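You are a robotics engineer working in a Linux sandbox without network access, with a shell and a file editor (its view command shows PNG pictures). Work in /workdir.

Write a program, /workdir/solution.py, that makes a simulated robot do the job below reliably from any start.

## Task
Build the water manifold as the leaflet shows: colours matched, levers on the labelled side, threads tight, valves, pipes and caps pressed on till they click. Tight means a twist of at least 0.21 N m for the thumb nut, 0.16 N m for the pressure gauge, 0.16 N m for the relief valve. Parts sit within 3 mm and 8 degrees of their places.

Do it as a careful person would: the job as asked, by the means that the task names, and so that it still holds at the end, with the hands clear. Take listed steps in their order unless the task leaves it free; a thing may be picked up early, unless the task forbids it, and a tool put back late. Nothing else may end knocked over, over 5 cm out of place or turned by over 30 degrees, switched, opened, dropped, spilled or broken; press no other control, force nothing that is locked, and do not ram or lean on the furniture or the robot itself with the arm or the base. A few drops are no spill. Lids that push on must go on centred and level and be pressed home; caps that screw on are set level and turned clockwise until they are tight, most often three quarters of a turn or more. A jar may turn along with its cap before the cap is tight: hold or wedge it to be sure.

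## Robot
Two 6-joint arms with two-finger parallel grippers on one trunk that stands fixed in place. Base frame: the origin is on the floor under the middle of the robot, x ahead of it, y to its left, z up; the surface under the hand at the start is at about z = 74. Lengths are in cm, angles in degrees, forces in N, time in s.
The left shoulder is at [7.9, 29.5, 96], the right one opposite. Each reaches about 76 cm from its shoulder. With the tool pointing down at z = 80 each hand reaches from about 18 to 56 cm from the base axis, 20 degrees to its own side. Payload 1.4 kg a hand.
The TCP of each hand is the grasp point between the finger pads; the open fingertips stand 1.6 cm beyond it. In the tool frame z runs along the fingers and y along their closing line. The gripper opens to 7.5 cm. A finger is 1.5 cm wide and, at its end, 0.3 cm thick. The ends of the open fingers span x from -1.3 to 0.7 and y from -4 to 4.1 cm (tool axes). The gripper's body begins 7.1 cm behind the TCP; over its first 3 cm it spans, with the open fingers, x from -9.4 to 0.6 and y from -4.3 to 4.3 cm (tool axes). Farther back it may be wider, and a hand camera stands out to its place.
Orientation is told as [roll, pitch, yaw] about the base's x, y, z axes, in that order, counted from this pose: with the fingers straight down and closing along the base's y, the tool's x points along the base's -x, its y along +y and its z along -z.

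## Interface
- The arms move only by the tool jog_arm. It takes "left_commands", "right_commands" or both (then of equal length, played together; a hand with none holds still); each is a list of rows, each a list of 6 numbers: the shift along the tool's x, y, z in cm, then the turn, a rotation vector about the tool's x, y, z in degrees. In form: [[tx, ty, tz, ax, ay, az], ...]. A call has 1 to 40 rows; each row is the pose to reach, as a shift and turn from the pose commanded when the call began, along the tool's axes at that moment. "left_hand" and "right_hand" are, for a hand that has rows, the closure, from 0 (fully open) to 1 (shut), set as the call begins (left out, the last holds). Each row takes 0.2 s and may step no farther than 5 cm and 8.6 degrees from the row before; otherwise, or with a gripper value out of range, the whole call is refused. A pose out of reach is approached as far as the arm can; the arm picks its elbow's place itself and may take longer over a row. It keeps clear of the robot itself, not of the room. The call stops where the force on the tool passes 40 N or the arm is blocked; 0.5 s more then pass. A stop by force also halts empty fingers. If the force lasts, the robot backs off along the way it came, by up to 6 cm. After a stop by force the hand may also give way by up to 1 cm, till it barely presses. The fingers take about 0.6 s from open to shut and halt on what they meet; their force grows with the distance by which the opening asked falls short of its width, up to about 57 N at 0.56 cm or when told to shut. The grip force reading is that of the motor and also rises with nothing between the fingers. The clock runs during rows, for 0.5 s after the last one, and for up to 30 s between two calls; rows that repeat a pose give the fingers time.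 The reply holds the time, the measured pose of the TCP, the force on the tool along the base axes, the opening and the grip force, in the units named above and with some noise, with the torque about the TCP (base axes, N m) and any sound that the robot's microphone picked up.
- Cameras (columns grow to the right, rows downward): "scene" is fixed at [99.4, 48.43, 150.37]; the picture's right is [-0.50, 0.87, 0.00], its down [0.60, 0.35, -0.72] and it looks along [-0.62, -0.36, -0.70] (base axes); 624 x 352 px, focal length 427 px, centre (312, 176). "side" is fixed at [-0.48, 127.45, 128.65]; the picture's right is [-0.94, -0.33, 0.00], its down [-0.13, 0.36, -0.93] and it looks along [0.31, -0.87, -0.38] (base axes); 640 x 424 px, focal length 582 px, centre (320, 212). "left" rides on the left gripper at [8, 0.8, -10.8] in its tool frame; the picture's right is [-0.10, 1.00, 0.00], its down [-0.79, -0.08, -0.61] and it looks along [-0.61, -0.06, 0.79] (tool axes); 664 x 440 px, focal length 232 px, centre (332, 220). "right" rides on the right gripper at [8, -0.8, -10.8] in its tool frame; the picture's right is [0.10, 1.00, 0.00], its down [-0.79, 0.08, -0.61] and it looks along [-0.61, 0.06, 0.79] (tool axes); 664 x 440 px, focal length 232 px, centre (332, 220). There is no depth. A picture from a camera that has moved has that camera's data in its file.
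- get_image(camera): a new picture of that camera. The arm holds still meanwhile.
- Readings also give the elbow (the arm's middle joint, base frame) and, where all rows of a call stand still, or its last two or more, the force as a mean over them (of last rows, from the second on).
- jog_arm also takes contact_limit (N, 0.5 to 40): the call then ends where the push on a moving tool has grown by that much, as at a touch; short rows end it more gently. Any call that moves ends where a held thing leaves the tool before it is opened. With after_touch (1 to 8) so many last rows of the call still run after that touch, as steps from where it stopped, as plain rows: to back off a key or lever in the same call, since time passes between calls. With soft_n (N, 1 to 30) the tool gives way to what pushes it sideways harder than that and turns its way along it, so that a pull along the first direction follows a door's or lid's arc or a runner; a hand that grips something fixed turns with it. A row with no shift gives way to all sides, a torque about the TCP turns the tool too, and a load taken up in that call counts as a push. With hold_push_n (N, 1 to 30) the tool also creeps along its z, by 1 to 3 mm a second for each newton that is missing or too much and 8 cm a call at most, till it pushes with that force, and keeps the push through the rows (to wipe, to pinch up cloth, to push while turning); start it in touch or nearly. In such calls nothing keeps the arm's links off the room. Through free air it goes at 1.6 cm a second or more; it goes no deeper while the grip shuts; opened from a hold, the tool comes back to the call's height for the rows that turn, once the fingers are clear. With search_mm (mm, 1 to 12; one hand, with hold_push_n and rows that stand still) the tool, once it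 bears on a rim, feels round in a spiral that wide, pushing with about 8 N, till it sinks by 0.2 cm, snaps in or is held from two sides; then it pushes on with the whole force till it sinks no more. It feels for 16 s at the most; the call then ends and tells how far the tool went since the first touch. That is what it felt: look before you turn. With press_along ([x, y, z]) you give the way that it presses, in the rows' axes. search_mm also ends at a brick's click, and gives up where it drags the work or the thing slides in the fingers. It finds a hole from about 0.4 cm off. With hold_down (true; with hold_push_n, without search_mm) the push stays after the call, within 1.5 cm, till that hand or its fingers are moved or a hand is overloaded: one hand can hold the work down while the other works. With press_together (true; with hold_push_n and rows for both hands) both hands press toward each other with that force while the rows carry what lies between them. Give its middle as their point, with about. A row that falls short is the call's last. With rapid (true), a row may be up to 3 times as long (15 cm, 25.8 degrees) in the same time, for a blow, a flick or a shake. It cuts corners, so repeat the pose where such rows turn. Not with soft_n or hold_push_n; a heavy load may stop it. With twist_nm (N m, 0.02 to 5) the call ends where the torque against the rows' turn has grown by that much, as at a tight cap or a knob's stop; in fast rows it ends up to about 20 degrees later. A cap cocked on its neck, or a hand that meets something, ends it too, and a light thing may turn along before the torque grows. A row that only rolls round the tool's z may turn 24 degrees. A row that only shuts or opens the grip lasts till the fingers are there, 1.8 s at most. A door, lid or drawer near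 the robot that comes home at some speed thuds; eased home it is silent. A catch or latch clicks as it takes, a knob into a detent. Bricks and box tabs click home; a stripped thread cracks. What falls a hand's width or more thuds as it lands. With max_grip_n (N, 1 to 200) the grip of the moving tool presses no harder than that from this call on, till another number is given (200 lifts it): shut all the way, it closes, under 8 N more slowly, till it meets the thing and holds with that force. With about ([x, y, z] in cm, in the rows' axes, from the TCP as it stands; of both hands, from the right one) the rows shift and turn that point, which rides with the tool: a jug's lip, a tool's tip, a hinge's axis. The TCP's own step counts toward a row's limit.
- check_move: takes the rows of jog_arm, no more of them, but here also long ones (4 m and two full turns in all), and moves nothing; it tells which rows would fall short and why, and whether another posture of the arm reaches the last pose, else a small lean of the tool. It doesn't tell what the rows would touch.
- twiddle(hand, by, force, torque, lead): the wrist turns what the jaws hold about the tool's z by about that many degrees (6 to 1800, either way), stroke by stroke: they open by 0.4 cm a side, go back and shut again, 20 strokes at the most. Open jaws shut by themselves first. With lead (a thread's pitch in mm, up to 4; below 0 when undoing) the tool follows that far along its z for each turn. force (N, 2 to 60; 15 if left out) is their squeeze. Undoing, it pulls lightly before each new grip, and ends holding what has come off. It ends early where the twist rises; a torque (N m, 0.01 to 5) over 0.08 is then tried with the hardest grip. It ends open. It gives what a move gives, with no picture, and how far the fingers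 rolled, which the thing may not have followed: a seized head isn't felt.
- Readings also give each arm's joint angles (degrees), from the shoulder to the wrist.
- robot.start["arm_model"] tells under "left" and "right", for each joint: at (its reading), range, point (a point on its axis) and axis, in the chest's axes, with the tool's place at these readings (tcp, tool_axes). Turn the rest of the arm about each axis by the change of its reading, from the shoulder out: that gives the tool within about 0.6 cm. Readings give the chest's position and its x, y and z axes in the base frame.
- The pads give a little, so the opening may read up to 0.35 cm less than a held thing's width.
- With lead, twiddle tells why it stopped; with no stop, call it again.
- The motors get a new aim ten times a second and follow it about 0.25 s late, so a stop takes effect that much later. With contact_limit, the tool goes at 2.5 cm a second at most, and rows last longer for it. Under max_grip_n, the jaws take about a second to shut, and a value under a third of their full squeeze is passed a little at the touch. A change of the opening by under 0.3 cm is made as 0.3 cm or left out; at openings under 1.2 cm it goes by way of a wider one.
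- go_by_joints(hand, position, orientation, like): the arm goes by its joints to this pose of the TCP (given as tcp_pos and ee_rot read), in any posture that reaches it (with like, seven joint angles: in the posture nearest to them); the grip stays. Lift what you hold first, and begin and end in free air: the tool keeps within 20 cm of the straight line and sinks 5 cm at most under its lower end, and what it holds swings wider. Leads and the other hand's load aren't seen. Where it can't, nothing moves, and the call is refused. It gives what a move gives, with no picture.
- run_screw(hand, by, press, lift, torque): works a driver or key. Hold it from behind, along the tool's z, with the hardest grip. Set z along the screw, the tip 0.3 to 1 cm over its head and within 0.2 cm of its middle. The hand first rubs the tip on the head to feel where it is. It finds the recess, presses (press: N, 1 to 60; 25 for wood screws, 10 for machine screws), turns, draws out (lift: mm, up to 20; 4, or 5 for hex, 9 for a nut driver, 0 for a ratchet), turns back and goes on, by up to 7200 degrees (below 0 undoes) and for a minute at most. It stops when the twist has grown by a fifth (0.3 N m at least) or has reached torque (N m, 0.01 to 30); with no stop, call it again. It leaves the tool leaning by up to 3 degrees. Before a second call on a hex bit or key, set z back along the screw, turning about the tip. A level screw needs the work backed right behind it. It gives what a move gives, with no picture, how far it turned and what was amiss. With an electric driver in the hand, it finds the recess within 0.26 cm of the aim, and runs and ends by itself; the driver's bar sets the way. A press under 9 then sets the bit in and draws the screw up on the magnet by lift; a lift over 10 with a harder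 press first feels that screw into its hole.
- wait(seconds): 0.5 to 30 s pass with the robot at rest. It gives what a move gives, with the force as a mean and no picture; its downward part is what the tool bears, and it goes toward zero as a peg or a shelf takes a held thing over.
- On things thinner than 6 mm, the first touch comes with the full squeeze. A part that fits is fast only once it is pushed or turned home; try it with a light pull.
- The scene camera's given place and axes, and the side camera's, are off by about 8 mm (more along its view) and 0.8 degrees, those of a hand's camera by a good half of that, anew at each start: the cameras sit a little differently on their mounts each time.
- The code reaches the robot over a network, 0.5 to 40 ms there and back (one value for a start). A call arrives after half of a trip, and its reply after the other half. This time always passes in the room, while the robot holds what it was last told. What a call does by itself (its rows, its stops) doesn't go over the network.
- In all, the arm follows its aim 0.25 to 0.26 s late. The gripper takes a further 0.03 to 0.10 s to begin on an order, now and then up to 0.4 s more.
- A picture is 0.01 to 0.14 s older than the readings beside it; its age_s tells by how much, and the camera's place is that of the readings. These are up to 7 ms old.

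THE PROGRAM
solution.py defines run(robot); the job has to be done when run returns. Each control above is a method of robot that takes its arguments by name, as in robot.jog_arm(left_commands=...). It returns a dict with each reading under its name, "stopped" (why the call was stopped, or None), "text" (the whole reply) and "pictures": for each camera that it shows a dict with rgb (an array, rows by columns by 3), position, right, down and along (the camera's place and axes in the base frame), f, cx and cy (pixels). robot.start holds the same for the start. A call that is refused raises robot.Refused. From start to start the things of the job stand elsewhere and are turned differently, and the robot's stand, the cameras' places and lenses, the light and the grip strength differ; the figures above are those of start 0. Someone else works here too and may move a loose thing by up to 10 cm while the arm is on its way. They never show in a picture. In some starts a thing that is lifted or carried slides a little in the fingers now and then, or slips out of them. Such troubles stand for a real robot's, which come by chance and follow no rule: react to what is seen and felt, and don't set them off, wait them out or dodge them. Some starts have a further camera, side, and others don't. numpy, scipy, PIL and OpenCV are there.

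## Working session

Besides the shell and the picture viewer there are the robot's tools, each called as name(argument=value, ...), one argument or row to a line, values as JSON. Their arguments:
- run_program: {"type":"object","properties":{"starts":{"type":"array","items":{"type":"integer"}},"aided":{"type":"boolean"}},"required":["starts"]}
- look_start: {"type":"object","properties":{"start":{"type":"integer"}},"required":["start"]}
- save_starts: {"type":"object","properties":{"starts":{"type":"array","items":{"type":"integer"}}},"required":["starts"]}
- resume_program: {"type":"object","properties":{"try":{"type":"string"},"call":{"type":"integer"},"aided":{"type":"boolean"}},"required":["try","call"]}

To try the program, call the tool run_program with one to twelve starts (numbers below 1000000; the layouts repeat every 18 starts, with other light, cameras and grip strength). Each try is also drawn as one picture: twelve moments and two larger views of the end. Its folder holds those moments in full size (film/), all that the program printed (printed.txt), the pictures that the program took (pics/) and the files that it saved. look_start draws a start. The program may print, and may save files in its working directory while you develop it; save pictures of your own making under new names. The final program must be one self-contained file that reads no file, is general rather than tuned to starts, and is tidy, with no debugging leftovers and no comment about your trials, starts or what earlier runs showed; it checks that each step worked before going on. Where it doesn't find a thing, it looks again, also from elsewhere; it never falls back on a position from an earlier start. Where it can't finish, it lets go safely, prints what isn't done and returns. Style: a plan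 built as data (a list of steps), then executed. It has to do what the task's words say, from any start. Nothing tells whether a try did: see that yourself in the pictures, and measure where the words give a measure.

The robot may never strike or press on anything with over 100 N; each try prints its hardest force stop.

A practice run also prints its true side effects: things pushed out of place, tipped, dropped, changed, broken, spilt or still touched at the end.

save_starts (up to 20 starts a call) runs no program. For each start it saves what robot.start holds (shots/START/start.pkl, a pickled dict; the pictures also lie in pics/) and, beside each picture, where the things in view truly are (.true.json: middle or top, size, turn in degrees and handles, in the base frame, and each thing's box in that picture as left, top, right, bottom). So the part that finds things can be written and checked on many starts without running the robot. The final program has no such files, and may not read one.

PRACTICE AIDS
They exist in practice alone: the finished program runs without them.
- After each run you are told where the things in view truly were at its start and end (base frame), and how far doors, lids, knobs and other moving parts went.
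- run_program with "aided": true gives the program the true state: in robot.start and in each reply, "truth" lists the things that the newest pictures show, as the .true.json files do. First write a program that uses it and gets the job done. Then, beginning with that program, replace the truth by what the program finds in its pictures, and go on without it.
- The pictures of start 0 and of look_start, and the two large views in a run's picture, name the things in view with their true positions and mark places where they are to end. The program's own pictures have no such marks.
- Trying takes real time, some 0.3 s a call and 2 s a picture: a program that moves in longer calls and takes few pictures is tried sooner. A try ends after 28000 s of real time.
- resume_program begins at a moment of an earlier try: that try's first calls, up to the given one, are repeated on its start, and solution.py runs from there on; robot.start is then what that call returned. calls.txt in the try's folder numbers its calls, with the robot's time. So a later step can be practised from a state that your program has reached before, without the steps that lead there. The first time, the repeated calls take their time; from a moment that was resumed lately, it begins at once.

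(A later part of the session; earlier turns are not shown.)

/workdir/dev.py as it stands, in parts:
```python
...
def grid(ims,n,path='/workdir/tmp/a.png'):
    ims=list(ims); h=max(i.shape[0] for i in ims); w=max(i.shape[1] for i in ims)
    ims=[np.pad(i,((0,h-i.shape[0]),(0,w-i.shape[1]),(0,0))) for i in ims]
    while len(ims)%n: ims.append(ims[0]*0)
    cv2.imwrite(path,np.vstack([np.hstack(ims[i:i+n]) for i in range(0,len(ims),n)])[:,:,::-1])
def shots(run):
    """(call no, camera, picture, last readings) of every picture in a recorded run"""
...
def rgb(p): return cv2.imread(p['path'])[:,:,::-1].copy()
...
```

```bash
cd /workdir
awk -F'[][]' '$2>=423 && $2<=504' runs/026_start36/dbg.txt | cut -c1-200 | grep -v tighten; echo; awk -F'[][]' '$2>=270 && $2<=356' runs/026_start36/dbg.txt | cut -c1-170 | awk 'NR<14 || NR%4==0'
```

```text
[423]   held 48 0.94 [-0.06  0.06  0.19  0.01 -0.   -0.01] | other 49 [-0.06  0.55  0.24  0.05 -0.   -0.06] 2.66
[423]   mount 101 153 [ 0.31  0.48  0.21 -0.05  0.03 -0.05]
[425]     step [0. 0.] [ 0.03 -0.26 -0.21  0.12  0.02  2.74] push -0.36 F[ 2.  1. -1.] T(0.2 -15.0 6.1 t0 y-155)
[426]     step [0. 0.] [ 0.08 -0.35 -0.21  0.05 -0.02  2.42] push -0.02 F[ 1.  1. -0.] T(0.1 -15.1 5.8 t0 y-155)
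[427]     step [0. 0.] [ 0.05 -0.48 -0.18  0.07 -0.05  2.23] push 0.11 F[ 1.  1. -0.] T(0.1 -15.1 5.6 t0 y-155)
[428]     step [0. 0.] [ 0.1  -0.56 -0.23  0.1  -0.03  2.08] push 0.15 F[1. 1. 2.] T(0.1 -15.0 5.5 t0 y-155)
[429]     step [0. 0.] [ 0.15 -0.64 -0.28  0.1  -0.01  2.08] push 0.45 F[2. 1. 3.] T(0.1 -15.0 5.5 t0 y-155)
[430]     step [0. 0.] [ 0.15 -0.64 -0.28  0.09  0.01  2.06] push 0.73 F[4. 2. 6.] T(0.1 -15.0 5.5 t0 y-155)
[431]     step [0. 0.] [ 0.36 -0.97 -0.26  0.08  0.02  2.09] push 0.74 F[5. 2. 4.] T(0.1 -15.0 5.5 t1 y-155)
[432]     step [0. 0.] [ 0.42 -1.05 -0.21  0.05  0.03  2.06] push 0.67 F[2. 1. 4.] T(0.1 -15.1 5.5 t1 y-155)
[433]     step [0. 0.] [ 0.42 -1.05 -0.21  0.05  0.04  2.05] push 0.69 F[2. 1. 4.] T(0.1 -15.0 5.5 t1 y-155)
[434]     step [0. 0.] [ 0.47 -1.13 -0.29  0.05  0.04  2.06] push 0.71 F[2. 1. 3.] T(0.1 -15.0 5.5 t1 y-155)
[435]     step [-0.04 -0.02] [ 0.52 -1.21 -0.24  0.05  0.05  2.06] push 0.7 F[4. 1. 5.] T(0.1 -15.0 5.5 t1 y-155)
[436]     step [ 0.02 -0.06] [ 0.52 -1.21 -0.22  0.04  0.04  2.04] push 0.68 F[-1. -0.  4.] T(0.1 -15.0 5.5 t1 y-155)
[437]     step [ 0.08 -0.01] [ 0.63 -1.37 -0.24  0.03  0.04  2.04] push 0.7 F[-1. -1.  4.] T(0.1 -15.1 5.5 t1 y-155)
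[438]     step [0.07 0.07] [ 0.63 -1.37 -0.25  0.05  0.05  2.06] push 0.72 F[2. 1. 4.] T(0.1 -15.1 5.5 t1 y-155)
[439]     step [-0.01  0.11] [ 0.63 -1.37 -0.22  0.04  0.05  2.07] push 0.71 F[2. 1. 4.] T(0.1 -15.0 5.5 t1 y-155)
[440]     step [-0.09  0.08] [ 0.62 -1.37 -0.27  0.05  0.05  2.04] push 0.67 F[-3. -2.  3.] T(0.1 -15.0 5.5 t1 y-155)
[441]     step [-0.13  0.01] [ 0.78 -1.61 -0.29 -0.    0.05  2.08] push 0.74 F[4. 0. 4.] T(0.1 -15.1 5.5 t1 y-155)
[442]     step [-0.11 -0.08] [ 0.71 -1.67 -0.12 -0.19 -0.09  1.64] push 0.26 F[4. 1. 0.] T(-0.1 -15.2 5.0 t1 y-155)
[443]     step [-0.05 -0.13] [ 0.61 -1.51 -0.06 -0.18 -0.09  1.13] push 0.15 F[1. 0. 1.] T(-0.1 -15.2 4.5 t1 y-155)
[444]     sink [ 0.47 -1.49 -0.14 -0.14 -0.12  0.81] push 0.47 F[-1. -1.  1.] T(0.0 -15.2 4.2 t0 y-155)
[445]     sink [ 0.47 -1.48 -0.08 -0.11 -0.11  0.77] push 0.76 F[-2. -0.  4.] T(0.0 -15.2 4.2 t0 y-155)
[445]   screw span 60 opening 4.28 height 0.77
[446]     stroke 60 [ 0.82 -0.3   0.35  0.15  0.05  0.12] [-0.03  0.17  0.07] 2.68 F[ 5.  1. -0.] None T(0.0 -15.2 4.2 t0 y145)
[450]     stroke 120 [ 0.38 -0.07  0.45  0.17 -0.07  0.02] [0.07 0.05 0.09] 2.54 F[-4. -2.  0.] None T(0.0 -15.2 4.2 t0 y85)
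[452]     stroke 180 [ 0.33 -0.16  0.33  0.19  0.03  0.11] [0.04 0.08 0.06] 2.65 F[1. 1. 0.] None T(0.0 -15.2 4.2 t0 y26)
[455]     stroke 240 [ 0.51 -0.25  0.33  0.18 -0.03  0.04] [0.09 0.   0.08] 2.68 F[-8. -2.  0.] None T(0.0 -15.2 4.2 t0 y-34)
[457]     stroke 300 [ 0.41 -0.42  0.17  0.19  0.03  0.13] [0.06 0.16 0.08] 2.52 F[-4. -3.  1.] None T(0.0 -15.2 4.1 t0 y-96)
[460]     stroke 360 [ 0.51 -0.25  0.53  0.17  0.    0.03] [0.04 0.11 0.07] 2.66 F[-0. -1. -1.] None T(0.0 -15.2 4.1 t0 y-155)
[462]     stroke 420 [ 0.37 -0.29  0.3   0.2   0.01  0.04] [0.12 0.06 0.04] 2.68 F[-0. -1.  0.] None T(0.1 -15.2 4.1 t0 y144)
[464]     stroke 480 [ 0.47 -0.33  0.5   0.21 -0.04  0.07] [-0.08  0.13  0.09] 2.52 F[3. 1. 1.] None T(0.1 -15.2 4.1 t0 y84)
[467]     stroke 540 [ 0.02 -0.12  0.11  0.14 -0.16  0.01] [0.05 0.45 0.07] 2.54 F[6. 2. 1.] None T(0.1 -15.2 4.1 t0 y36)
[469]     stroke 600 [ 0.42 -0.2   0.33  0.18 -0.12 -0.02] [0.04 0.22 0.06] 2.65 F[ 5.  2. -0.] None T(0.0 -15.2 4.0 t0 y-18)
[471]     stroke 660 [ 0.37 -0.51  0.15  0.22 -0.02  0.05] [0.02 0.12 0.08] 2.68 F[ 3. -0.  1.] None T(0.0 -15.2 4.0 t0 y-78)
[475]     stroke 720 [ 0.24 -0.33  0.38  0.28  0.05  0.16] [0.   0.11 0.08] 2.54 F[ 5.  2. -0.] None T(0.0 -15.2 4.0 t0 y-140)
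[479]     stroke 780 [ 0.29 -0.46  0.15  0.2  -0.1   0.05] [0.01 0.23 0.06] 2.54 F[4. 0. 0.] None T(0.1 -15.2 4.0 t0 y171)
[483]     stroke 840 [ 0.28 -0.68 -0.1   0.27 -0.01 -0.  ] [-0.04  0.12  0.09] 2.68 F[ 2. -1.  0.] None T(0.1 -15.2 4.0 t0 y111)
[487]     stroke 900 [ 0.46 -0.98  0.14  0.25  0.06  0.08] [0.23 0.21 0.12] 2.65 F[-4. -3.  0.] None T(0.1 -15.2 3.9 t0 y50)
[492]     stroke 960 [ 0.01 -0.98 -0.    0.25  0.07  0.04] [0.24 0.55 0.01] 2.52 F[ 8.  1. -0.] None T(0.1 -15.2 3.9 t0 y-8)
[496]    !! right stopped in row 15 (right hand): the torque grew by the amount asked; the commanded pose is now the measured one  [-0.6 -1.   0.9]
[496]     stroke 1018 [ 1.03 -1.34 -0.    0.4   0.19  0.09] [-0.05 -0.02 -0.03] 2.68 F[-1. -1.  1.] stopped in row 15 (right hand): the torque grew by the amount asked; the commanded pose is now the m
[504]   inspect [52, 60, 55] 68 [ 0.27 -0.15  0.    0.01  0.01  0.5 ] mount 95 173 T(0.1 -15.2 3.9 t0 y-77)
[504] TROUBLE thumb nut at the far end the thumb nut is not home yet
[504] checkpoint == thumb nut at the far end real 1697 cpu 31 sim 849.5
[504]  carry thumb nut [46.34 -9.58 78.72] 1.0 r w2.72 -15>-15

[270]   held 50 0.89 [-0.    0.06  0.09  0.    0.   -0.01] | other 50 [-0.    0.33  0.1   0.02  0.   -0.02] 2.68
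[270]   mount 130 177 [ 0.25 -0.33  0.01 -0.04 -0.04  0.09]
[272]     step [0. 0.] [ 0.05 -0.15 -0.16  0.05 -0.02  2.76] push -0.44 F[0. 0. 0.] T(0.2 15.1 6.2 t1 y76)
[273]     step [0. 0.] [ 0.05 -0.15 -0.16 -0.04 -0.03  2.56] push 0.09 F[-0.  1.  0.] T(0.0 15.1 5.9 t1 y76)
[274]     step [0. 0.] [ 0.07 -0.02 -0.21 -0.06 -0.02  2.08] push -0.18 F[ 2.  0. -0.] T(0.0 15.1 5.5 t1 y76)
[275]     step [0. 0.] [ 0.15  0.04 -0.11 -0.04  0.    1.87] push -0.09 F[0. 0. 1.] T(0.0 15.1 5.3 t1 y76)
[276]     step [0. 0.] [ 0.15  0.03 -0.21 -0.04  0.    1.49] push -0.07 F[0. 0. 1.] T(0.0 15.1 4.9 t1 y76)
[277]     step [0. 0.] [ 0.17  0.17 -0.17 -0.02 -0.    1.08] push -0.08 F[ 0.  0. -0.] T(0.0 15.1 4.5 t1 y76)
[278]     sink [ 0.31  0.15 -0.16 -0.03  0.05  0.79] push 0.5 F[2. 0. 6.] T(0.0 15.2 4.2 t0 y76)
[279]     sink [ 0.31  0.15 -0.08 -0.03  0.05  0.78] push 0.79 F[ 1. -0.  5.] T(0.0 15.2 4.2 t0 y76)
[279]   screw span 60 opening 4.28 height 0.78
[280]     stroke 60 [ 0.27 -0.11 -0.04 -0.04 -0.    0.05] [-0.1  -0.31  0.07] 2.68 F[-6.  2. -1.] None T(0.0 15.2 4.2 t0 y17)
[284]     stroke 120 [ 0.16  0.15  0.22 -0.03  0.08  0.  ] [ 0.03 -0.1   0.1 ] 2.57 F[-6.  1. -0.] None T(0.0 15.2 4.2 t0 y-46)
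[290]     stroke 300 [ 0.49 -0.09  0.27  0.01  0.04 -0.08] [-0.06 -0.08  0.07] 2.66 F[-3.  0.  0.] None T(0.0 15.2 4.1 t0 y142)
[298]     stroke 540 [ 0.5  -0.3   0.3   0.08  0.1  -0.01] [0.06 0.02 0.05] 2.52 F[1. 0. 0.] None T(0.0 15.2 4.1 t0 y-95)
[306]     stroke 780 [ 0.36 -0.14  0.37 -0.02  0.04 -0.09] [0.04 0.05 0.08] 2.65 F[-4.  0.  0.] None T(0.0 15.2 4.0 t0 y27)
[315]     stroke 1020 [ 0.29  0.21  0.4  -0.03  0.02 -0.1 ] [-0.13 -0.2   0.04] 2.68 F[-5.  1.  0.] None T(0.0 15.2 3.9 t0 y147)
[323]     stroke 1260 [ 0.45 -0.18  0.46  0.02  0.12  0.01] [ 0.01 -0.09  0.11] 2.52 F[-3.  1. -1.] None T(0.0 15.2 3.8 t0 y-95)
[331]     stroke 1500 [ 0.21  0.02  0.27 -0.08 -0.    0.05] [-0.11 -0.4   0.03] 2.65 F[-4.  1.  1.] None T(0.0 15.2 3.7 t0 y26)
[339]     stroke 1740 [ 0.1  -0.24  0.43 -0.02  0.03  0.05] [0.21 0.27 0.09] 2.68 F[-2.  0. -0.] None T(0.0 15.2 3.6 t0 y147)
[347]     stroke 1980 [ 0.23 -0.19  0.46 -0.03  0.07  0.09] [0.14 0.29 0.08] 2.52 F[ 4. -2. -0.] None T(0.0 15.2 3.6 t0 y-95)
[355]    !! left stopped in row 10 (left hand): the torque grew by the amount asked; the commanded pose is now the measured one  [ 2.4 -0.7  0.2]
```

```bash
cd /workdir && cut -c1-170 runs/026_start37/dbg.txt | grep -v "step \|sink \|found " | head -70; grep -h "bar" runs/026_start39/dbg.txt | head -8 | cut -c1-170
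```

```text
[32] fingers 0.7 [ 0.46  0.05 -0.13  0.37  0.33 -0.04]
[60] fingers 0.68 [-0.13 -0.86  0.16  0.15 -0.   -0.07]
[120] leaflet 0.79 [ 0.    0.   -7.   16.21 -3.96  0.  ]
[120] survey 18 missing [] trays {1: array([-0.  , -8.25, 31.75]), -1: array([ -0.  ,  -2.5 , -32.75])}
[120] checkpoint prepared real 204 cpu 18
[120] checkpoint == spacer at the inlet end real 204 cpu 18 sim 182.0
[120]  carry spacer sleeve [16.37 38.6  75.53] 1.0 l w2.17 5>5
[124]   track spacer sleeve -0.38 0.0 [ 0.    0.    0.   -0.22  0.73  0.  ]
[124] TROUBLE spacer at the inlet end the spacer sleeve is not where it was
[124] checkpoint == spacer at the far end real 221 cpu 19 sim 199.5
[138] survey 4 missing [] trays {1: array([-0.  , -8.25, 31.75]), -1: array([ -0.  ,  -2.5 , -32.75])}
[138]  carry spacer sleeve [16.41 38.95 75.52] 1.0 l w2.17 10>10
[141]   track spacer sleeve 0.7 0.47 [ 0.01  0.    0.   -0.01 -0.34 -0.01]
[145]   track spacer sleeve -0.4 0.08 [ 0.   -0.   -0.    0.02  1.18 -0.06]
[145]   track spacer sleeve -0.23 0.0 [ 0.    0.    0.   -0.34  0.74  0.  ]
[145] TROUBLE spacer at the far end the spacer sleeve is not where it was
[147] checkpoint == spacer at the inlet end real 255 cpu 21 sim 227.5
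[158] survey 3 missing [] trays {1: array([-0.  , -8.25, 31.75]), -1: array([ -0.  ,  -2.5 , -32.75])}
[158]  carry spacer sleeve [16.43 38.65 75.55] 1.0 l w2.17 15>15
[165]   track spacer sleeve 0.86 0.82 [ 0.    0.   -0.    0.02  0.   -0.18]
[168]   down [ 0.05 -0.36 -0.18 -0.03  0.03  0.06] open 2.97 F[-1.  1. -2.]
[169]   shut 2.08 2.17 [ 0.   -0.14  0.06  0.01  0.02  0.09]
[173]   held 36 1.0 [ 0.07 -0.18 -0.01 -0.05 -0.   -0.01] | other 18 [-0.   -4.86  0.01 -0.59 -0.    0.41] 2.08
[176]   held 35 0.97 [ 0.09 -0.01 -0.05  0.    0.    0.01] | other 33 [ 0.08  4.46 -0.06 -0.19 -0.01  0.41] 2.08
[176]   mount 71 72 [-0.05  0.01  0.14 -0.02  0.06 -0.1 ]
[180]   held 35 0.97 [ 0.06 -0.05 -0.01 -0.   -0.    0.  ] | other 35 [ 0.02  1.12  0.   -0.01  0.    0.06] 2.08
[180]   mount 72 74 [ 0.01  0.04  0.14  0.01  0.08 -0.07]
[196]   inspect [51, 48, 45] 55 [0.23 0.72 0.   0.02 0.02 0.08] mount 58 60 T(0.1 15.2 0.9 t0 y33)
[196] checkpoint == spacer at the far end real 332 cpu 23 sim 280.8
[196]  carry spacer sleeve [14.8  43.13 75.15] 1.0 l w2.17 25>25
[199]   track spacer sleeve 0.98 0.85 [-0.01  0.   -0.    0.14  0.05  0.04]
[202]   track spacer sleeve 0.94 0.76 [-0.    0.   -0.    0.    0.01 -0.04]
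[203]   down [-0.08  0.02  0.17  0.02  0.    0.06] open 4.77 F[-1.  0.  1.]
[204]   shut 2.05 2.17 [ 0.02 -0.16  0.08  0.08  0.14  0.12]
[208]   held 37 1.0 [ 0.   -0.13 -0.03 -0.01  0.01  0.02] | other 34 [-0.2   1.49 -0.09 -0.16  0.01  0.27] 2.05
[212]   held 0 0.0 [-0.    0.02 -0.    0.    0.    0.  ] | other 9 [  0.   -24.98   0.02   0.22   0.     0.24] 2.05
[212] TROUBLE spacer at the far end the spacer sleeve does not sit in the fingers as it should
[216]   held 31 0.91 [-0.06  0.2  -0.01  0.    0.   -0.01] | other 25 [-0.08 -3.81  0.05 -0.49 -0.01  0.36] 2.05
[229] checkpoint == spacer at the far end real 408 cpu 24 sim 329.7
[229]  carry spacer sleeve [25.91  5.93 75.1 ] 1.0 r w2.17 -5>-5
[237]   track spacer sleeve 0.97 0.86 [-0.   -0.01  0.    0.05 -0.02  0.02]
[246]   down [ 0.08 -0.07  0.1   0.03 -0.04 -0.02] open 4.77 F[ 0. -1.  0.]
[247]   shut 2.08 2.17 [ 0.02  0.06  0.12  0.02 -0.15 -0.09]
[251]   held 37 1.0 [-0.01 -0.46 -0.03 -0.18  0.01 -0.02] | other 17 [ -0.02 -19.78   0.02  -0.71  -0.    -0.04] 2.08
[254]   held 37 1.0 [-0.02 -0.01 -0.01 -0.    0.   -0.01] | other 17 [ -0.02 -19.79   0.01  -0.48  -0.    -0.1 ] 2.08
[254]   mount 154 166 [ 0.16  0.41  0.    0.06 -0.02  0.02]
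[257]   held 37 1.0 [ 0.   -0.02 -0.02  0.    0.   -0.  ] | other 17 [ -0.02 -19.81   0.01  -0.48  -0.    -0.1 ] 2.08
[257]   mount 152 169 [ 0.16  0.35  0.02  0.04 -0.03  0.02]
[273]   inspect [46, 45, 15] 62 [ 0.38 -0.5   0.    0.06  0.02  0.12] mount 137 158 T(0.1 -15.2 0.9 t0 y161)
[273] checkpoint == bar real 476 cpu 26 sim 378.7
[273]  carry manifold bar [21.1  -4.1  76.24] 1.0 r w5.97 0>0
[276]   track manifold bar -0.41 0.27 [ 0.12 -0.17 -0.1   0.02  0.05 -0.16]
[276] TROUBLE bar the manifold bar is not where it was
[276] checkpoint == bar real 481 cpu 26 sim 383.8
[297] survey 5 missing [] trays {1: array([-0.  , -8.25, 31.75]), -1: array([ -0.  ,  -2.5 , -32.75])}
[297]  carry manifold bar [21.11 -3.97 76.23] 1.0 l w5.97 0>0
[301]   track manifold bar -0.66 0.31 [ 0.09 -0.12  0.35  0.03 -0.1  -0.13]
[301] TROUBLE bar the manifold bar is not where it was
[301] checkpoint == bar real 525 cpu 28 sim 425.1
[324] survey 6 missing [] trays {1: array([-0.  , -8.25, 31.75]), -1: array([ -0.  ,  -2.5 , -32.75])}
[324]  carry manifold bar [21.15 -4.02 76.2 ] 1.0 r w5.97 0>0
[327] TROUBLE bar the manifold bar is not where it was
[327] checkpoint == bar real 565 cpu 30 sim 461.9
[351] survey 6 missing [] trays {1: array([-0.  , -8.25, 31.75]), -1: array([ -0.  ,  -2.5 , -32.75])}
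[351]  carry manifold bar [20.99 -4.03 76.16] 1.0 l w5.97 0>0
[355]   track manifold bar -0.66 0.28 [-0.02 -0.09  0.16  0.12 -0.07 -0.01]
[355] TROUBLE bar the manifold bar is not where it was
[355] checkpoint == bar real 611 cpu 33 sim 506.1
[375] survey 5 missing [] trays {1: array([-0.  , -8.25, 31.75]), -1: array([ -0.  ,  -2.5 , -32.75])}
[375]  carry manifold bar [21.13 -4.01 76.17] 1.0 r w5.97 0>0
[120]   found manifold bar [20.24 -5.04 76.15] 1.0 0.67 0.8
[215] checkpoint == bar real 354 cpu 20 sim 271.1
[215]  carry manifold bar [20.24 -5.04 76.15] 1.0 r w5.97 0>0
[219] TROUBLE bar the manifold bar is not where it was
[219] checkpoint == bar real 368 cpu 20 sim 284.9
[237]   found manifold bar [20.06 -5.06 76.08] 1.0 0.39 0.67
[237]  carry manifold bar [20.06 -5.06 76.08] 1.0 l w5.97 -5>-5
[241]   track manifold bar -0.9 0.0 [ 0.    0.   -1.26  0.26  0.12  0.  ]
```

```bash
cd /workdir && ./py - <<'E'
import dev,cv2,numpy as np
ims=[]
for run,ns in [('runs/026_start37',[124,212,276,327]),('runs/026_start39',[219]),('runs/026_start36',[181])]:
    for m,c,p,l in dev.shots(run):
        if m in ns:
            im=dev.rgb(p); cv2.putText(im,f'{run[-2:]} {m} {c}',(5,20),0,.6,(0,255,255),2); ims.append(im)
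dev.grid(ims,2)
E
```

```text
(no output)
```

View /workdir/tmp/a.png

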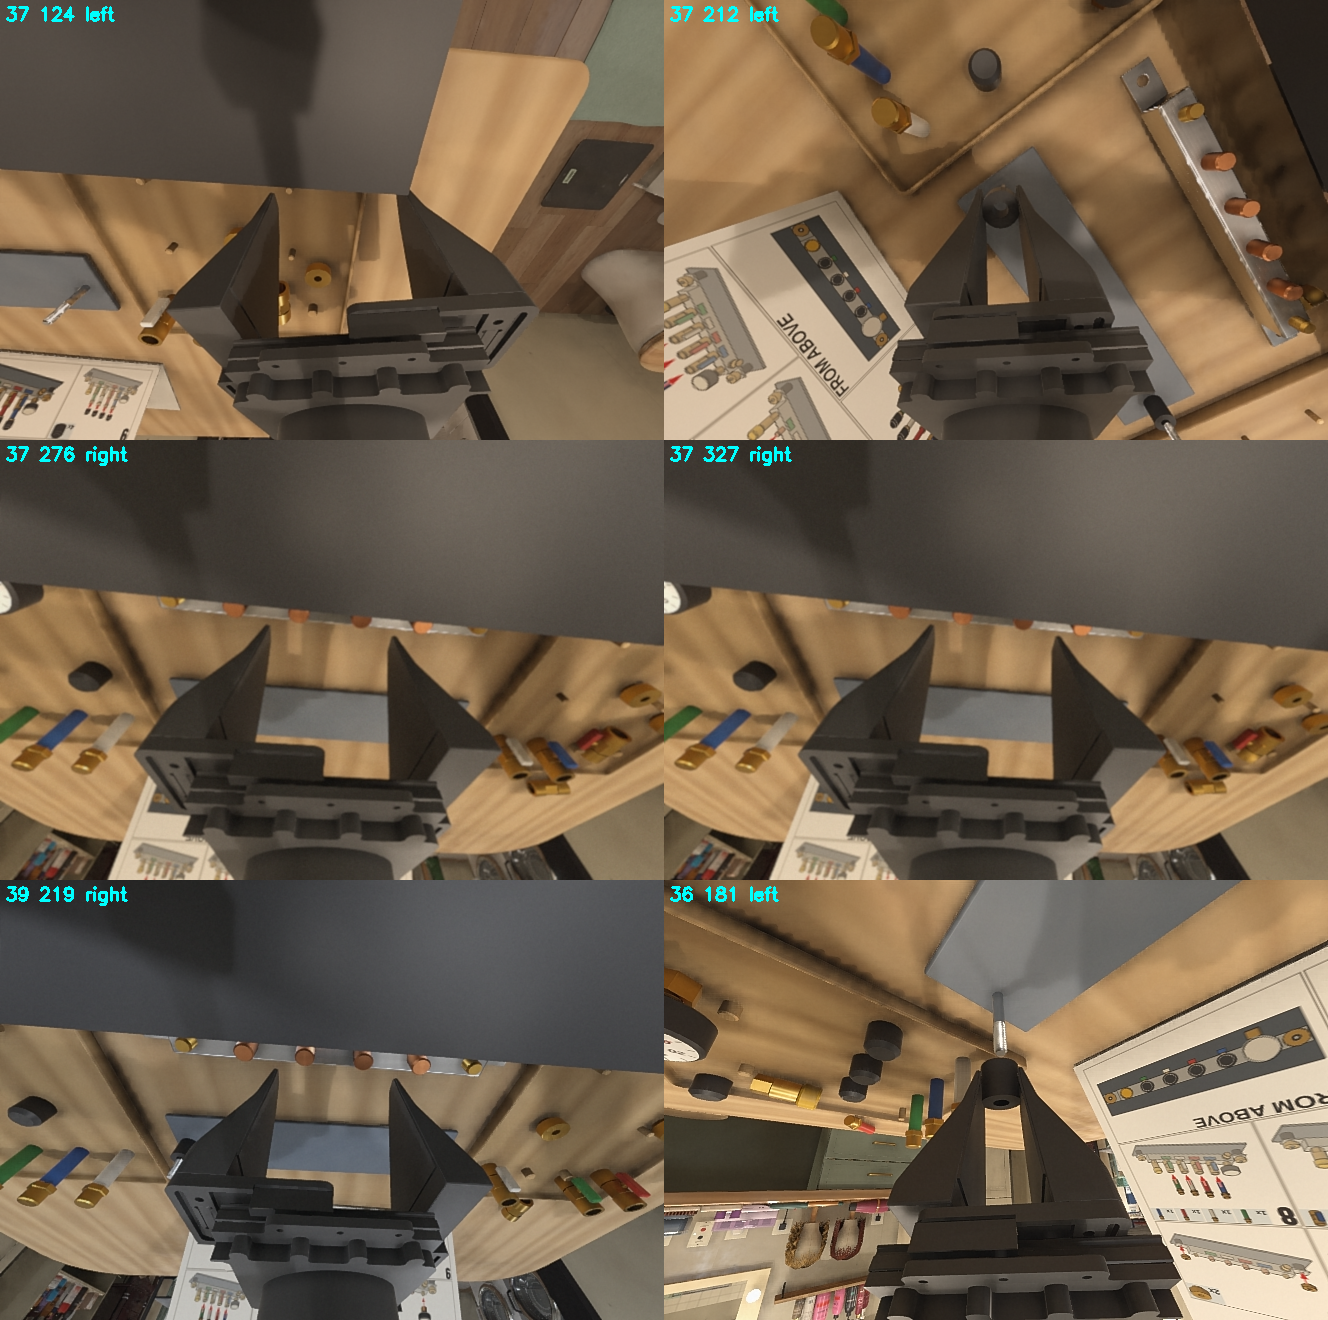

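```bash
cd /workdir && cp sol.py runs/026_sol.py; s(){ awk -F'[][]' -v a=$1 -v b=$2 '$2>=a && $2<=b' runs/026_start36/dbg.txt | grep -v "track\|rivals" | cut -c1-200 | sed 's/  */ /g'; echo; }; s 889 932; s 978 1012 | grep -v held
```

```text
[889] carry blue lever valve [35.32 -4.09 75.17] 0.0 r w3.49 35>-55
[899] down [-0.14 0.09 0.1 -0.05 0.02 0.01] open 6.1 F[ 1. -2. 0.]
[900] shut 3.46 3.49 [-0.08 0.03 -0.15 -0.07 -0.02 0.02]
[904] held 115 0.71 [-5.59 0.29 -3.82 0.26 -0.01 0.09] | other 112 [-5.36 2.44 -3.23 0.33 -0.01 0.03] 3.46
[907] held 97 0.6 [ 0.02 0.04 0.28 0.01 0.01 -0. ] | other 95 [ 1.54 5.12 1.52 0.05 0.01 -0.02] 3.46
[907] mount 328 702 [ 0.48 0.18 -0.04 0.13 -0.26 0.08]
[914] held 88 0.55 [-0.12 0.08 -0.16 -0.01 -0. 0.01] | other 92 [ 0.88 5.2 0.86 0.1 0.01 -0.09] 3.46
[914] mount 231 453 [ 0.02 0.52 0. 0.21 -0.33 0.13]
[915] step [0. 0.] [ 0.29 -0.13 0.14 -0.05 -0.02 2.13] push -0.31 F[ 1. 1. -1.] T(-0.5 6.9 8.0 t1 y-126)
[916] step [0. 0.] [ 0.44 -0.3 0.19 -0.01 0.02 2.01] push 0.18 F[-0. 0. 0.] T(-0.4 7.0 7.9 t1 y-126)
[917] step [0. 0.] [ 0.44 -0.3 0.26 -0.02 0.01 1.71] push 0.0 F[ 4. 4. -1.] T(-0.4 7.0 7.6 t1 y-126)
[918] step [0. 0.] [ 0.27 -0.18 0.08 -0.04 -0.08 1.31] push -0.1 F[ 0. -0. -0.] T(-0.5 6.9 7.2 t1 y-126)
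[919] step [0. 0.] [ 0.35 -0.27 0.1 0.01 -0.03 1.08] push 0.07 F[-0. -0. 1.] T(-0.4 6.9 7.0 t1 y-126)
[920] sink [ 0.85 -0.63 0.16 -0.01 0. 0.91] push 0.62 F[ 0. -2. 6.] T(-0.4 6.9 6.8 t2 y-126)
[921] sink [ 1.21 -0.82 0.33 -0.06 0.05 0.94] push 0.82 F[-1. -1. 3.] T(-0.4 6.9 6.8 t2 y-126)
[922] press 4 [ 0.18 -0.07 0.17 -0.07 0.14 1.07] trim [-0.6 0.41 -0.11] [-0.04 0.03] F[-2. -2. 4.] [ 0.07 -0.07 0.06] None T(-0.4 6.9 6.8 t1 y-126)
[923] press 6 [ 0.05 0.04 0.09 -0.02 0.18 1.12] trim [-0.7 0.44 -0.19] [-0.03 -0.01] F[-0. -1. 6.] [-0.01 0.05 0. ] None T(-0.4 6.9 6.8 t1 y-126)
[924] press 8 [ 0.13 -0.13 -0.04 -0.01 0.22 1.21] trim [-0.72 0.43 -0.24] [-0.05 -0.08] F[3. 3. 7.] [0. 0. 0.01] None T(-0.4 6.9 6.8 t0 y-127)
[925] press 10 [-0.27 -0.16 -0.06 -0.03 0.14 0.9 ] trim [-0.78 0.49 -0.22] [-0.07 -0.16] F[ 1. -1. 8.] [ 0.07 -0.11 0.05] None T(-0.4 7.0 6.5 t0 y-127)
[926] press 12 [-0. -0.39 0.01 0.02 0.15 0.89] trim [-0.65 0.57 -0.19] [-0.09 -0.21] F[ 1. 1. 12.] [ 0.01 -0.02 -0.01] None T(-0.4 6.9 6.5 t0 y-127)
[927] !! right stopped in row 2 (right hand): the arm was blocked; the commanded pose is now the measured one [-1. -1.8 2.3]
[927] press 14 [ 0.98 -1.26 0.29 0.29 0.54 1.56] trim [-0.65 0.77 -0.2 ] [-0.12 -0.26] F[-1. -2. 2.] [-0.02 -0.07 -0.01] stopped in row 2 (right hand): the arm was blocked; the commanded pos
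[932] inspect [105, 121, 88] 185 [-0.27 -0.15 -0.66 0.02 -0.01 0.51] mount 149 406 T(-0.4 6.9 6.4 t0 y-126)
[932] TROUBLE valve 1 the blue lever valve is not home yet
[932] checkpoint == valve 2 real 3147 cpu 42 sim 1526.9
[932] carry red lever valve [40.59 44.27 75.71] -0.0 l w5.0 0>0 stop[33. -9.]

[984] mount 413 680 [ 0.15 -0.21 0.42 0.04 0.04 0.02]
[1001] mount 275 438 [ 0.05 0.28 0.33 0.25 -0.29 0.39]
[1009] !! right stopped in row 1 (right hand): the arm was blocked (hand on something outside); the commanded pose is now the measured one [-0.6 -0.3 -0.7]
[1009] TROUBLE valve 2 the right arm was stopped: stopped in row 1 (right hand): the arm was blocked (hand on something outside); the commanded pose is now the measured one
```

```bash
cd /workdir && s(){ awk -F'[][]' -v a=$1 -v b=$2 '$2>=a && $2<=b' runs/026_start36/dbg.txt | grep -v "track\|rivals\|held" | cut -c1-200 | sed 's/  */ /g;s/None//;s/stopped in.*the arm/the arm/'; echo; }; s 1060 1082 | grep "press\|sink"; s 1245 1267; s 1380 1405 | grep "press\|sink\|mount"; s 1560 1580 | grep "press\|sink";  s 1685 1706 | grep "press\|sink"
```

```text
[1060] sink [-0.26 -0.38 -0.1 0.06 -0. 1.04] push 0.75 F[-0. -0. 2.] T(-0.4 -2.3 6.9 t1 y-88)
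[1061] press 4 [-0.26 -0.44 -0. 0.12 -0.08 1.15] trim [0.13 0.19 0.04] [-0.01 -0.01] F[-6. 4. 2.] [-0.01 -0.06 0.02]  T(-0.4 -2.3 6.9 t0 y-88)
[1062] press 6 [-0.28 -0.37 0.04 0.16 -0.07 1.2 ] trim [0.26 0.41 0.04] [-0.04 0.03] F[-2. -0. 4.] [ 0.01 -0.03 0. ]  T(-0.4 -2.3 6.9 t0 y-88)
[1063] press 8 [-0.11 -0.27 -0.05 0.18 -0.13 1.17] trim [0.4 0.59 0.02] [-0.09 0.06] F[-6. 4. 5.] [-0.05 -0.03 -0.05]  T(-0.4 -2.3 6.9 t0 y-88)
[1064] press 10 [-0.24 -0.01 0.05 0.23 -0.1 1.18] trim [0.45 0.73 0.05] [-0.15 0.13] F[-4. 2. 7.] [ 0. -0.13 0. ]  T(-0.4 -2.3 6.8 t0 y-88)
[1065] press 12 [-0.07 0.09 0.06 0.22 -0.12 0.9 ] trim [0.57 0.74 0.02] [-0.24 0.17] F[0. 0. 9.] [-0.02 -0.05 -0.07]  T(-0.4 -2.3 6.5 t0 y-88)
[1066] press 14 [-0.32 -0.16 0.09 0.25 -0.11 0.82] trim [ 0.61 0.69 -0.01] [-0.33 0.23] F[-3. 2. 11.] [-0.03 -0.1 -0.01]  T(-0.4 -2.3 6.4 t0 y-88)
[1067] press 16 [-0.37 -0.51 -0.11 0.18 -0.27 0.88] trim [ 0.77 0.77 -0.05] [-0.42 0.28] F[-3. 2. 13.] [-0.03 -0.08 -0.05]  T(-0.4 -2.3 6.4 t0 y-88)
[1068] press 18 [-0.24 -0.23 -0. 0.26 -0.15 0.93] trim [0.95 1.03 0. ] [-0.49 0.42] F[-2. 1. 16.] [-0.02 -0.1 -0.07]  T(-0.4 -2.3 6.4 t0 y-88)
[1069] press 20 [-0.49 -0.38 -0.07 0.27 -0.2 0.98] trim [1.07 1.14 0. ] [-0.59 0.49] F[ 1. -2. 18.] [-0.05 -0.11 -0.04]  T(-0.4 -2.3 6.4 t0 y-88)
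[1070] press 22 [-0.42 -0.41 -0. 0.21 -0.13 0.87] trim [1.32 1.33 0.04] [-0.7 0.59] F[ 1. -2. 20.] [-0.07 -0.15 -0.04]  T(-0.4 -2.3 6.3 t0 y-88)
[1071] press 24 [-0.42 -0.34 -0.07 0.21 -0.15 0.89] trim [1.53 1.54 0.04] [-0.78 0.66] F[-1. 0. 21.] [-0.04 -0.14 -0.02]  T(-0.4 -2.3 6.3 t0 y-88)
[1072] press 26 [-0.43 -0.35 0.07 0.19 -0.15 0.72] trim [1.74 1.71 0.07] [-0.85 0.73] F[-3. 0. 22.] [-0.1 -0.26 -0.03]  T(-0.4 -2.3 6.1 t0 y-88)
[1073] press 28 [-0.35 -0.26 0.24 0.22 -0.19 0.54] trim [1.95 1.88 0.04] [-0.92 0.8 ] F[ 2. -2. 24.] [-0.11 -0.24 -0.06]  heard: snap T(-0.4 -2.3 5.9 t0 y-88)
[1074] press 30 [-0.19 0.04 0.25 0.14 -0.19 0.2 ] trim [ 2.13 2.01 -0.09] [-1. 0.9] F[-1. -1. 24.] [-0.04 -0.24 -0.06]  T(-0.4 -2.3 5.9 t0 y-88)
[1075] press 17 [-0.38 -0.64 0.29 0.23 -0.12 0.4 ] trim [ 2.22 1.99 -0.21] [-1.05 0.99] F[ 4. -4. 16.] [0.14 0.16 0.04]  T(-0.4 -2.3 5.9 t0 y-88)
[1076] press 7 [-0.08 -0.11 0.45 0.06 0.08 0.19] trim [ 2.41 2.31 -0.35] [-1.13 1.05] F[-3. 2. 2.] [-0.05 -0.22 0.03]  T(-0.4 -2.3 5.9 t0 y-88)
[1077] press 0 [ 0.07 -0.04 0.27 -0.03 0.03 0.04] trim [ 2.45 2.36 -0.58] [-1.14 1.01] F[-2. 2. -4.] [-0.09 -0.11 0.02]  T(-0.4 -2.3 5.9 t0 y-88)
[1245] sink [ -0.11 -0.31 -15.29 0.03 -0.02 0.18] push 0.73 F[ 4. -2. 7.] T(-0.4 7.0 6.4 t0 y-125)
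[1246] sink [ -0.22 -0.7 -15.23 0.04 0. 0.19] push 0.78 F[ 2. -1. 4.] T(-0.5 7.0 6.4 t1 y-125)
[1247] press 4 [-0.13 0.22 0.28 0.07 0. 0.26] trim [0.11 0.35 1.5 ] [-0.02 -0.04] F[-3. 2. 2.] [-0.03 0. -0.1 ]  T(-0.5 6.9 6.4 t0 y-110)
[1248] press 6 [-0.16 0.12 0.18 0.1 -0.02 0.31] trim [0.17 0.24 1.36] [-0.03 -0.04] F[-2. 1. 5.] [-0.03 -0.05 -0.13]  T(-0.5 6.9 6.4 t0 y-110)
[1249] press 8 [-0.18 0.02 0.38 0.1 -0.14 0.34] trim [0.25 0.18 1.27] [-0.06 -0.02] F[ 3. -2. 9.] [-0.06 0. -0.12]  T(-0.5 6.9 6.4 t0 y-110)
[1250] press 10 [-0.3 -0.19 0.39 0.11 -0.23 0.35] trim [0.34 0.17 1.08] [-0.09 0.05] F[-2. 1. 10.] [-0.08 -0.08 -0.08]  T(-0.5 6.9 6.4 t0 y-110)
[1251] press 12 [-0.25 -0.3 0.49 0.2 -0.09 0.42] trim [0.49 0.27 0.88] [-0.13 0.16] F[ 1. -1. 12.] [-0.06 -0.06 0. ]  T(-0.5 6.9 6.4 t0 y-110)
[1252] press 14 [-0.29 -0.31 0.48 0.21 -0.15 0.48] trim [0.62 0.42 0.63] [-0.21 0.21] F[ 3. -2. 14.] [-0.1 -0.04 -0.02]  T(-0.5 6.9 6.4 t0 y-110)
[1253] press 16 [-0.24 -0.32 0.27 0.21 -0.1 0.46] trim [0.76 0.57 0.39] [-0.29 0.28] F[-1. 0. 15.] [-0.14 -0.13 0.06]  T(-0.5 6.9 6.4 t0 y-110)
[1254] press 18 [-0.29 -0.33 0.25 0.28 -0.09 0.48] trim [0.88 0.73 0.26] [-0.38 0.34] F[ 2. -3. 16.] [-0.08 -0.11 0.05]  T(-0.5 6.9 6.3 t0 y-110)
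[1255] press 20 [-0.16 -0.14 0.01 0.2 -0.07 0.46] trim [1.03 0.9 0.13] [-0.51 0.38] F[-2. 1. 18.] [-0.18 -0.19 0.04]  T(-0.5 6.9 6.3 t0 y-110)
[1256] press 22 [-0.27 -0.35 -0.27 0.27 -0.09 0.44] trim [1.11 0.97 0.13] [-0.59 0.42] F[ 2. -2. 21.] [-0.1 -0.11 0.03]  T(-0.5 6.9 6.3 t0 y-110)
[1257] press 24 [-0.15 -0.15 -0.21 0.12 -0.1 0.35] trim [1.24 1.14 0.26] [-0.71 0.47] F[ 1. -0. 23.] [-0.16 -0.17 -0.04]  T(-0.5 6.9 6.3 t0 y-110)
[1258] press 26 [-0. -0.03 -0.24 0.13 -0.07 0.02] trim [1.32 1.22 0.37] [-0.75 0.52] F[ 1. -1. 24.] [-0.16 -0.32 0. ]  heard: snap T(-0.5 6.9 5.9 t0 y-110)
[1259] press 28 [-0.34 -0.75 -0.26 0.22 -0.16 0.02] trim [1.32 1.23 0.49] [-0.79 0.55] F[ 2. -3. 27.] [-0.06 0.07 -0.04]  T(-0.5 6.9 5.9 t0 y-110)
[1260] press 16 [-0.04 -0.3 -0.23 0.17 -0.08 -0.04] trim [1.49 1.61 0.62] [-0.88 0.64] F[ 4. -3. 15.] [-0.13 -0.05 -0.02]  T(-0.5 6.9 5.9 t0 y-110)
[1261] press 6 [ 0.13 0.11 -0.11 -0.02 0.09 -0.22] trim [1.51 1.76 0.73] [-0.95 0.68] F[-5. 0. 4.] [-0.03 -0.27 0.04]  T(-0.5 6.9 5.9 t0 y-110)
[1262] press 0 [ 0.18 0.07 -0.16 -0.04 0.09 -0.31] trim [1.44 1.7 0.79] [-0.92 0.64] F[ 3. -2. 0.] [-0.02 -0.01 -0.03]  T(-0.5 6.9 5.9 t0 y-110)
[1267] inspect [58, 39, 33] 120 [-0.17 0.08 2.41 0.03 0. 0.04] mount 302 498 T(-0.5 6.9 5.9 t0 y-110)
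[1267] checkpoint == valve 2 real 3823 cpu 53 sim 1890.5
[1267] carry red lever valve [35.08 14.71 76.68] 1.0 l w2.34 -15>-15

[1389] sink [ 0.05 0.11 -0.08 0.11 0. -0.04] push -0.09 F[-2. 0. 1.] T(0.1 2.1 9.7 t1 y-159)
[1390] sink [ 0.1 0.26 -0.04 0.16 0.06 -0.25] push 0.39 F[-6. -2. 2.] T(0.2 2.2 9.5 t1 y-159)
[1391] sink [ 0.05 0.91 -0.03 0.15 0.12 -0.27] push 0.57 F[-5. -2. 2.] T(0.2 2.2 9.5 t2 y-159)
[1392] press 4 [ 0.48 0.61 0.02 0.17 0.15 -0.09] trim [-0.03 -0.46 -0.01] [ 0.02 -0.02] F[-3. -1. 6.] [-0.18 0.02 -0.04]  T(0.2 2.2 9.5 t1 y-159)
[1393] press 6 [0.54 0.27 0.17 0.09 0.3 0.07] trim [-0.26 -0.76 -0.02] [ 0. -0.03] F[5. 1. 6.] [0. 0.14 0.03]  T(0.2 2.2 9.5 t1 y-159)
[1394] press 8 [0.68 0.32 0.2 0.14 0.26 0.13] trim [-0.54 -0.89 -0.11] [ 0.04 -0.12] F[-3. -0. 9.] [ 0.03 0.17 -0.04]  T(0.2 2.2 9.5 t1 y-159)
[1395] press 10 [ 0.69 0.4 0.31 -0.02 0.38 0.22] trim [-0.87 -1.05 -0.21] [ 0.04 -0.19] F[-6. -2. 10.] [0.2 0.12 0.02]  T(0.2 2.2 9.5 t1 y-159)
[1396] press 12 [ 0.18 -0.1 0.16 0.15 0.3 0.33] trim [-1.22 -1.25 -0.36] [ 0.13 -0.32] F[-2. -0. 12.] [0.24 0.11 0.06]  T(0.2 2.2 9.5 t0 y-159)
[1397] press 14 [ 0.39 -0.02 0.27 0.07 0.3 0.41] trim [-1.31 -1.2 -0.44] [ 0.12 -0.41] F[-3. 0. 14.] [0.33 0.19 0.03]  T(0.2 2.2 9.5 t0 y-159)
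[1398] press 16 [ 0.09 -0.24 0.25 0.03 0.3 0.54] trim [-1.5 -1.19 -0.58] [ 0.17 -0.5 ] F[-4. -0. 14.] [0.38 0.19 0.02]  T(0.1 2.2 9.5 t0 y-159)
[1399] press 18 [-0.33 -0.46 0.3 0.02 0.27 0.67] trim [-1.55 -1.07 -0.7 ] [ 0.23 -0.59] F[-1. 1. 16.] [0.37 0.19 0.05]  T(0.1 2.2 9.5 t0 y-159)
[1400] press 20 [ 1.79 -0.07 0.64 -0.03 0.73 1.89] trim [-1.38 -0.84 -0.86] [ 0.29 -0.67] F[-1. 0. 1.] [ 0.09 -0.1 0.03] the arm was blocked; the commanded po
[1405] inspect [16, 18, 15] 41 [-0.41 0.22 0. -0.01 0.01 -0.04] mount 132 302 T(0.1 2.2 9.5 t0 y-158)
[1567] sink [ 0.5 -0.43 0.12 -0.02 0.01 0.13] push 0.13 F[-0. 1. 1.] T(-0.1 6.7 9.5 t1 y-43)
[1568] sink [ 0.59 -0.71 0.25 0.07 -0. 0.08] push 0.68 F[0. 2. 4.] T(0.0 6.7 9.5 t2 y-42)
[1569] press 4 [ 0.18 -0.12 0.01 0.09 0.03 0.24] trim [-0.3 0.35 -0.07] [-0.04 0.03] F[-3. -2. 4.] [ 0.01 -0.01 0. ]  T(0.0 6.7 9.5 t1 y-43)
[1570] press 6 [ 0.2 -0.12 0.09 0.11 0.09 0.31] trim [-0.39 0.41 -0.07] [-0.05 0.02] F[-1. -2. 6.] [ 0.02 -0.01 0.02]  T(0.0 6.7 9.5 t1 y-43)
[1571] press 8 [ 0.16 0.07 -0.03 0.09 0.16 0.41] trim [-0.48 0.47 -0.12] [-0.07 -0.03] F[1. 2. 8.] [-0.01 0.02 0.07]  T(0.0 6.7 9.5 t0 y-43)
[1572] press 10 [ 0.12 0.25 -0.15 0.02 0.12 0.36] trim [-0.56 0.44 -0.1 ] [-0.08 -0.11] F[-1. -1. 10.] [ 0.02 -0.07 0.03]  T(0.0 6.7 9.5 t0 y-43)
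[1573] press 12 [ 0.27 0.08 -0.19 0.04 0.11 0.43] trim [-0.62 0.32 -0.03] [-0.05 -0.17] F[ 0. -0. 13.] [-0.02 -0.05 0.05]  T(0.0 6.7 9.5 t1 y-43)
[1574] press 14 [ 0.59 -0.15 -0.28 0.1 0.12 0.53] trim [-0.76 0.28 0.06] [-0.04 -0.23] F[ 2. 2. 14.] [-0.06 -0.11 -0.01]  T(0.0 6.7 9.5 t1 y-43)
[1575] press 16 [ 1.36 -1.39 -0.61 0.55 0.43 1.26] trim [-1.05 0.35 0.21] [-0.05 -0.3 ] F[-0. -1. 1.] [ 0.03 -0.04 -0.08] the arm was blocked; the commanded po
[1690] sink [ 0.41 -0.65 0.03 0.02 -0. 0.39] push 0.23 F[4. 3. 0.] T(-0.1 6.7 15.2 t2 y-53)
[1691] sink [ 0.71 -0.91 -0. 0.09 0.1 0.24] push 0.65 F[3. 4. 4.] T(0.0 6.8 15.1 t2 y-53)
[1692] sink [ 0.81 -1.1 -0.06 0.12 0.14 0.25] push 0.81 F[4. 4. 4.] T(0.0 6.8 15.1 t2 y-53)
[1693] press 4 [-0.35 0.11 0.16 0.04 0.12 0.34] trim [-0.4 0.55 -0.02] [ 0.04 -0.04] F[-7. -7. 1.] [ 0.04 -0.08 0.01]  T(-0.1 6.7 15.1 t1 y-53)
[1694] press 6 [-0.36 0.24 -0.08 0.16 0.05 0.42] trim [-0.23 0.49 -0.1 ] [ 0.08 -0.02] F[-1. 1. 5.] [ 0.03 -0.06 -0.09]  T(-0.1 6.7 15.1 t0 y-54)
[1695] press 8 [-0.17 -0.02 -0.03 0.18 0.1 0.53] trim [-0.05 0.37 -0.06] [0.07 0.02] F[6. 7. 9.] [-0.08 0.05 -0.05]  T(-0.1 6.7 15.1 t1 y-54)
[1696] press 10 [ 0.05 -0.1 0.04 0.12 0.09 0.56] trim [ 0.04 0.38 -0.05] [0.04 0.04] F[0. 0. 8.] [ 0.02 -0.04 -0.06]  T(-0.1 6.7 15.1 t1 y-54)
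[1697] press 12 [-0.06 -0.1 -0.01 0.11 0.07 0.59] trim [ 0.01 0.43 -0.07] [0.04 0.07] F[ 1. 1. 11.] [ 0. -0.01 0. ]  T(-0.1 6.7 15.1 t1 y-54)
[1698] press 14 [-0.21 0.02 -0.01 0.1 0.12 0.65] trim [ 0.04 0.48 -0.06] [0.04 0.1 ] F[ 1. 2. 14.] [0.01 0.02 0.01]  T(-0.1 6.7 15.1 t1 y-54)
[1699] press 16 [-0.2 0.02 -0.01 0.11 0.11 0.71] trim [ 0.15 0.47 -0.06] [0.05 0.12] F[ 2. 1. 15.] [ 0.03 -0.03 0. ]  T(-0.1 6.7 15.1 t0 y-54)
[1700] press 18 [-0.11 -0.04 0.1 0.12 0.15 0.77] trim [ 0.25 0.46 -0.05] [0.06 0.13] F[ 1. 2. 18.] [0.02 0.01 0.02]  T(-0.1 6.7 15.1 t1 y-54)
[1701] press 20 [ 1.09 -0.95 0.09 0.38 0.54 1.43] trim [ 0.3 0.48 -0.11] [0.06 0.13] F[-1. 0. 3.] [-0.09 0.09 -0.01] the arm was blocked; the commanded pose
```

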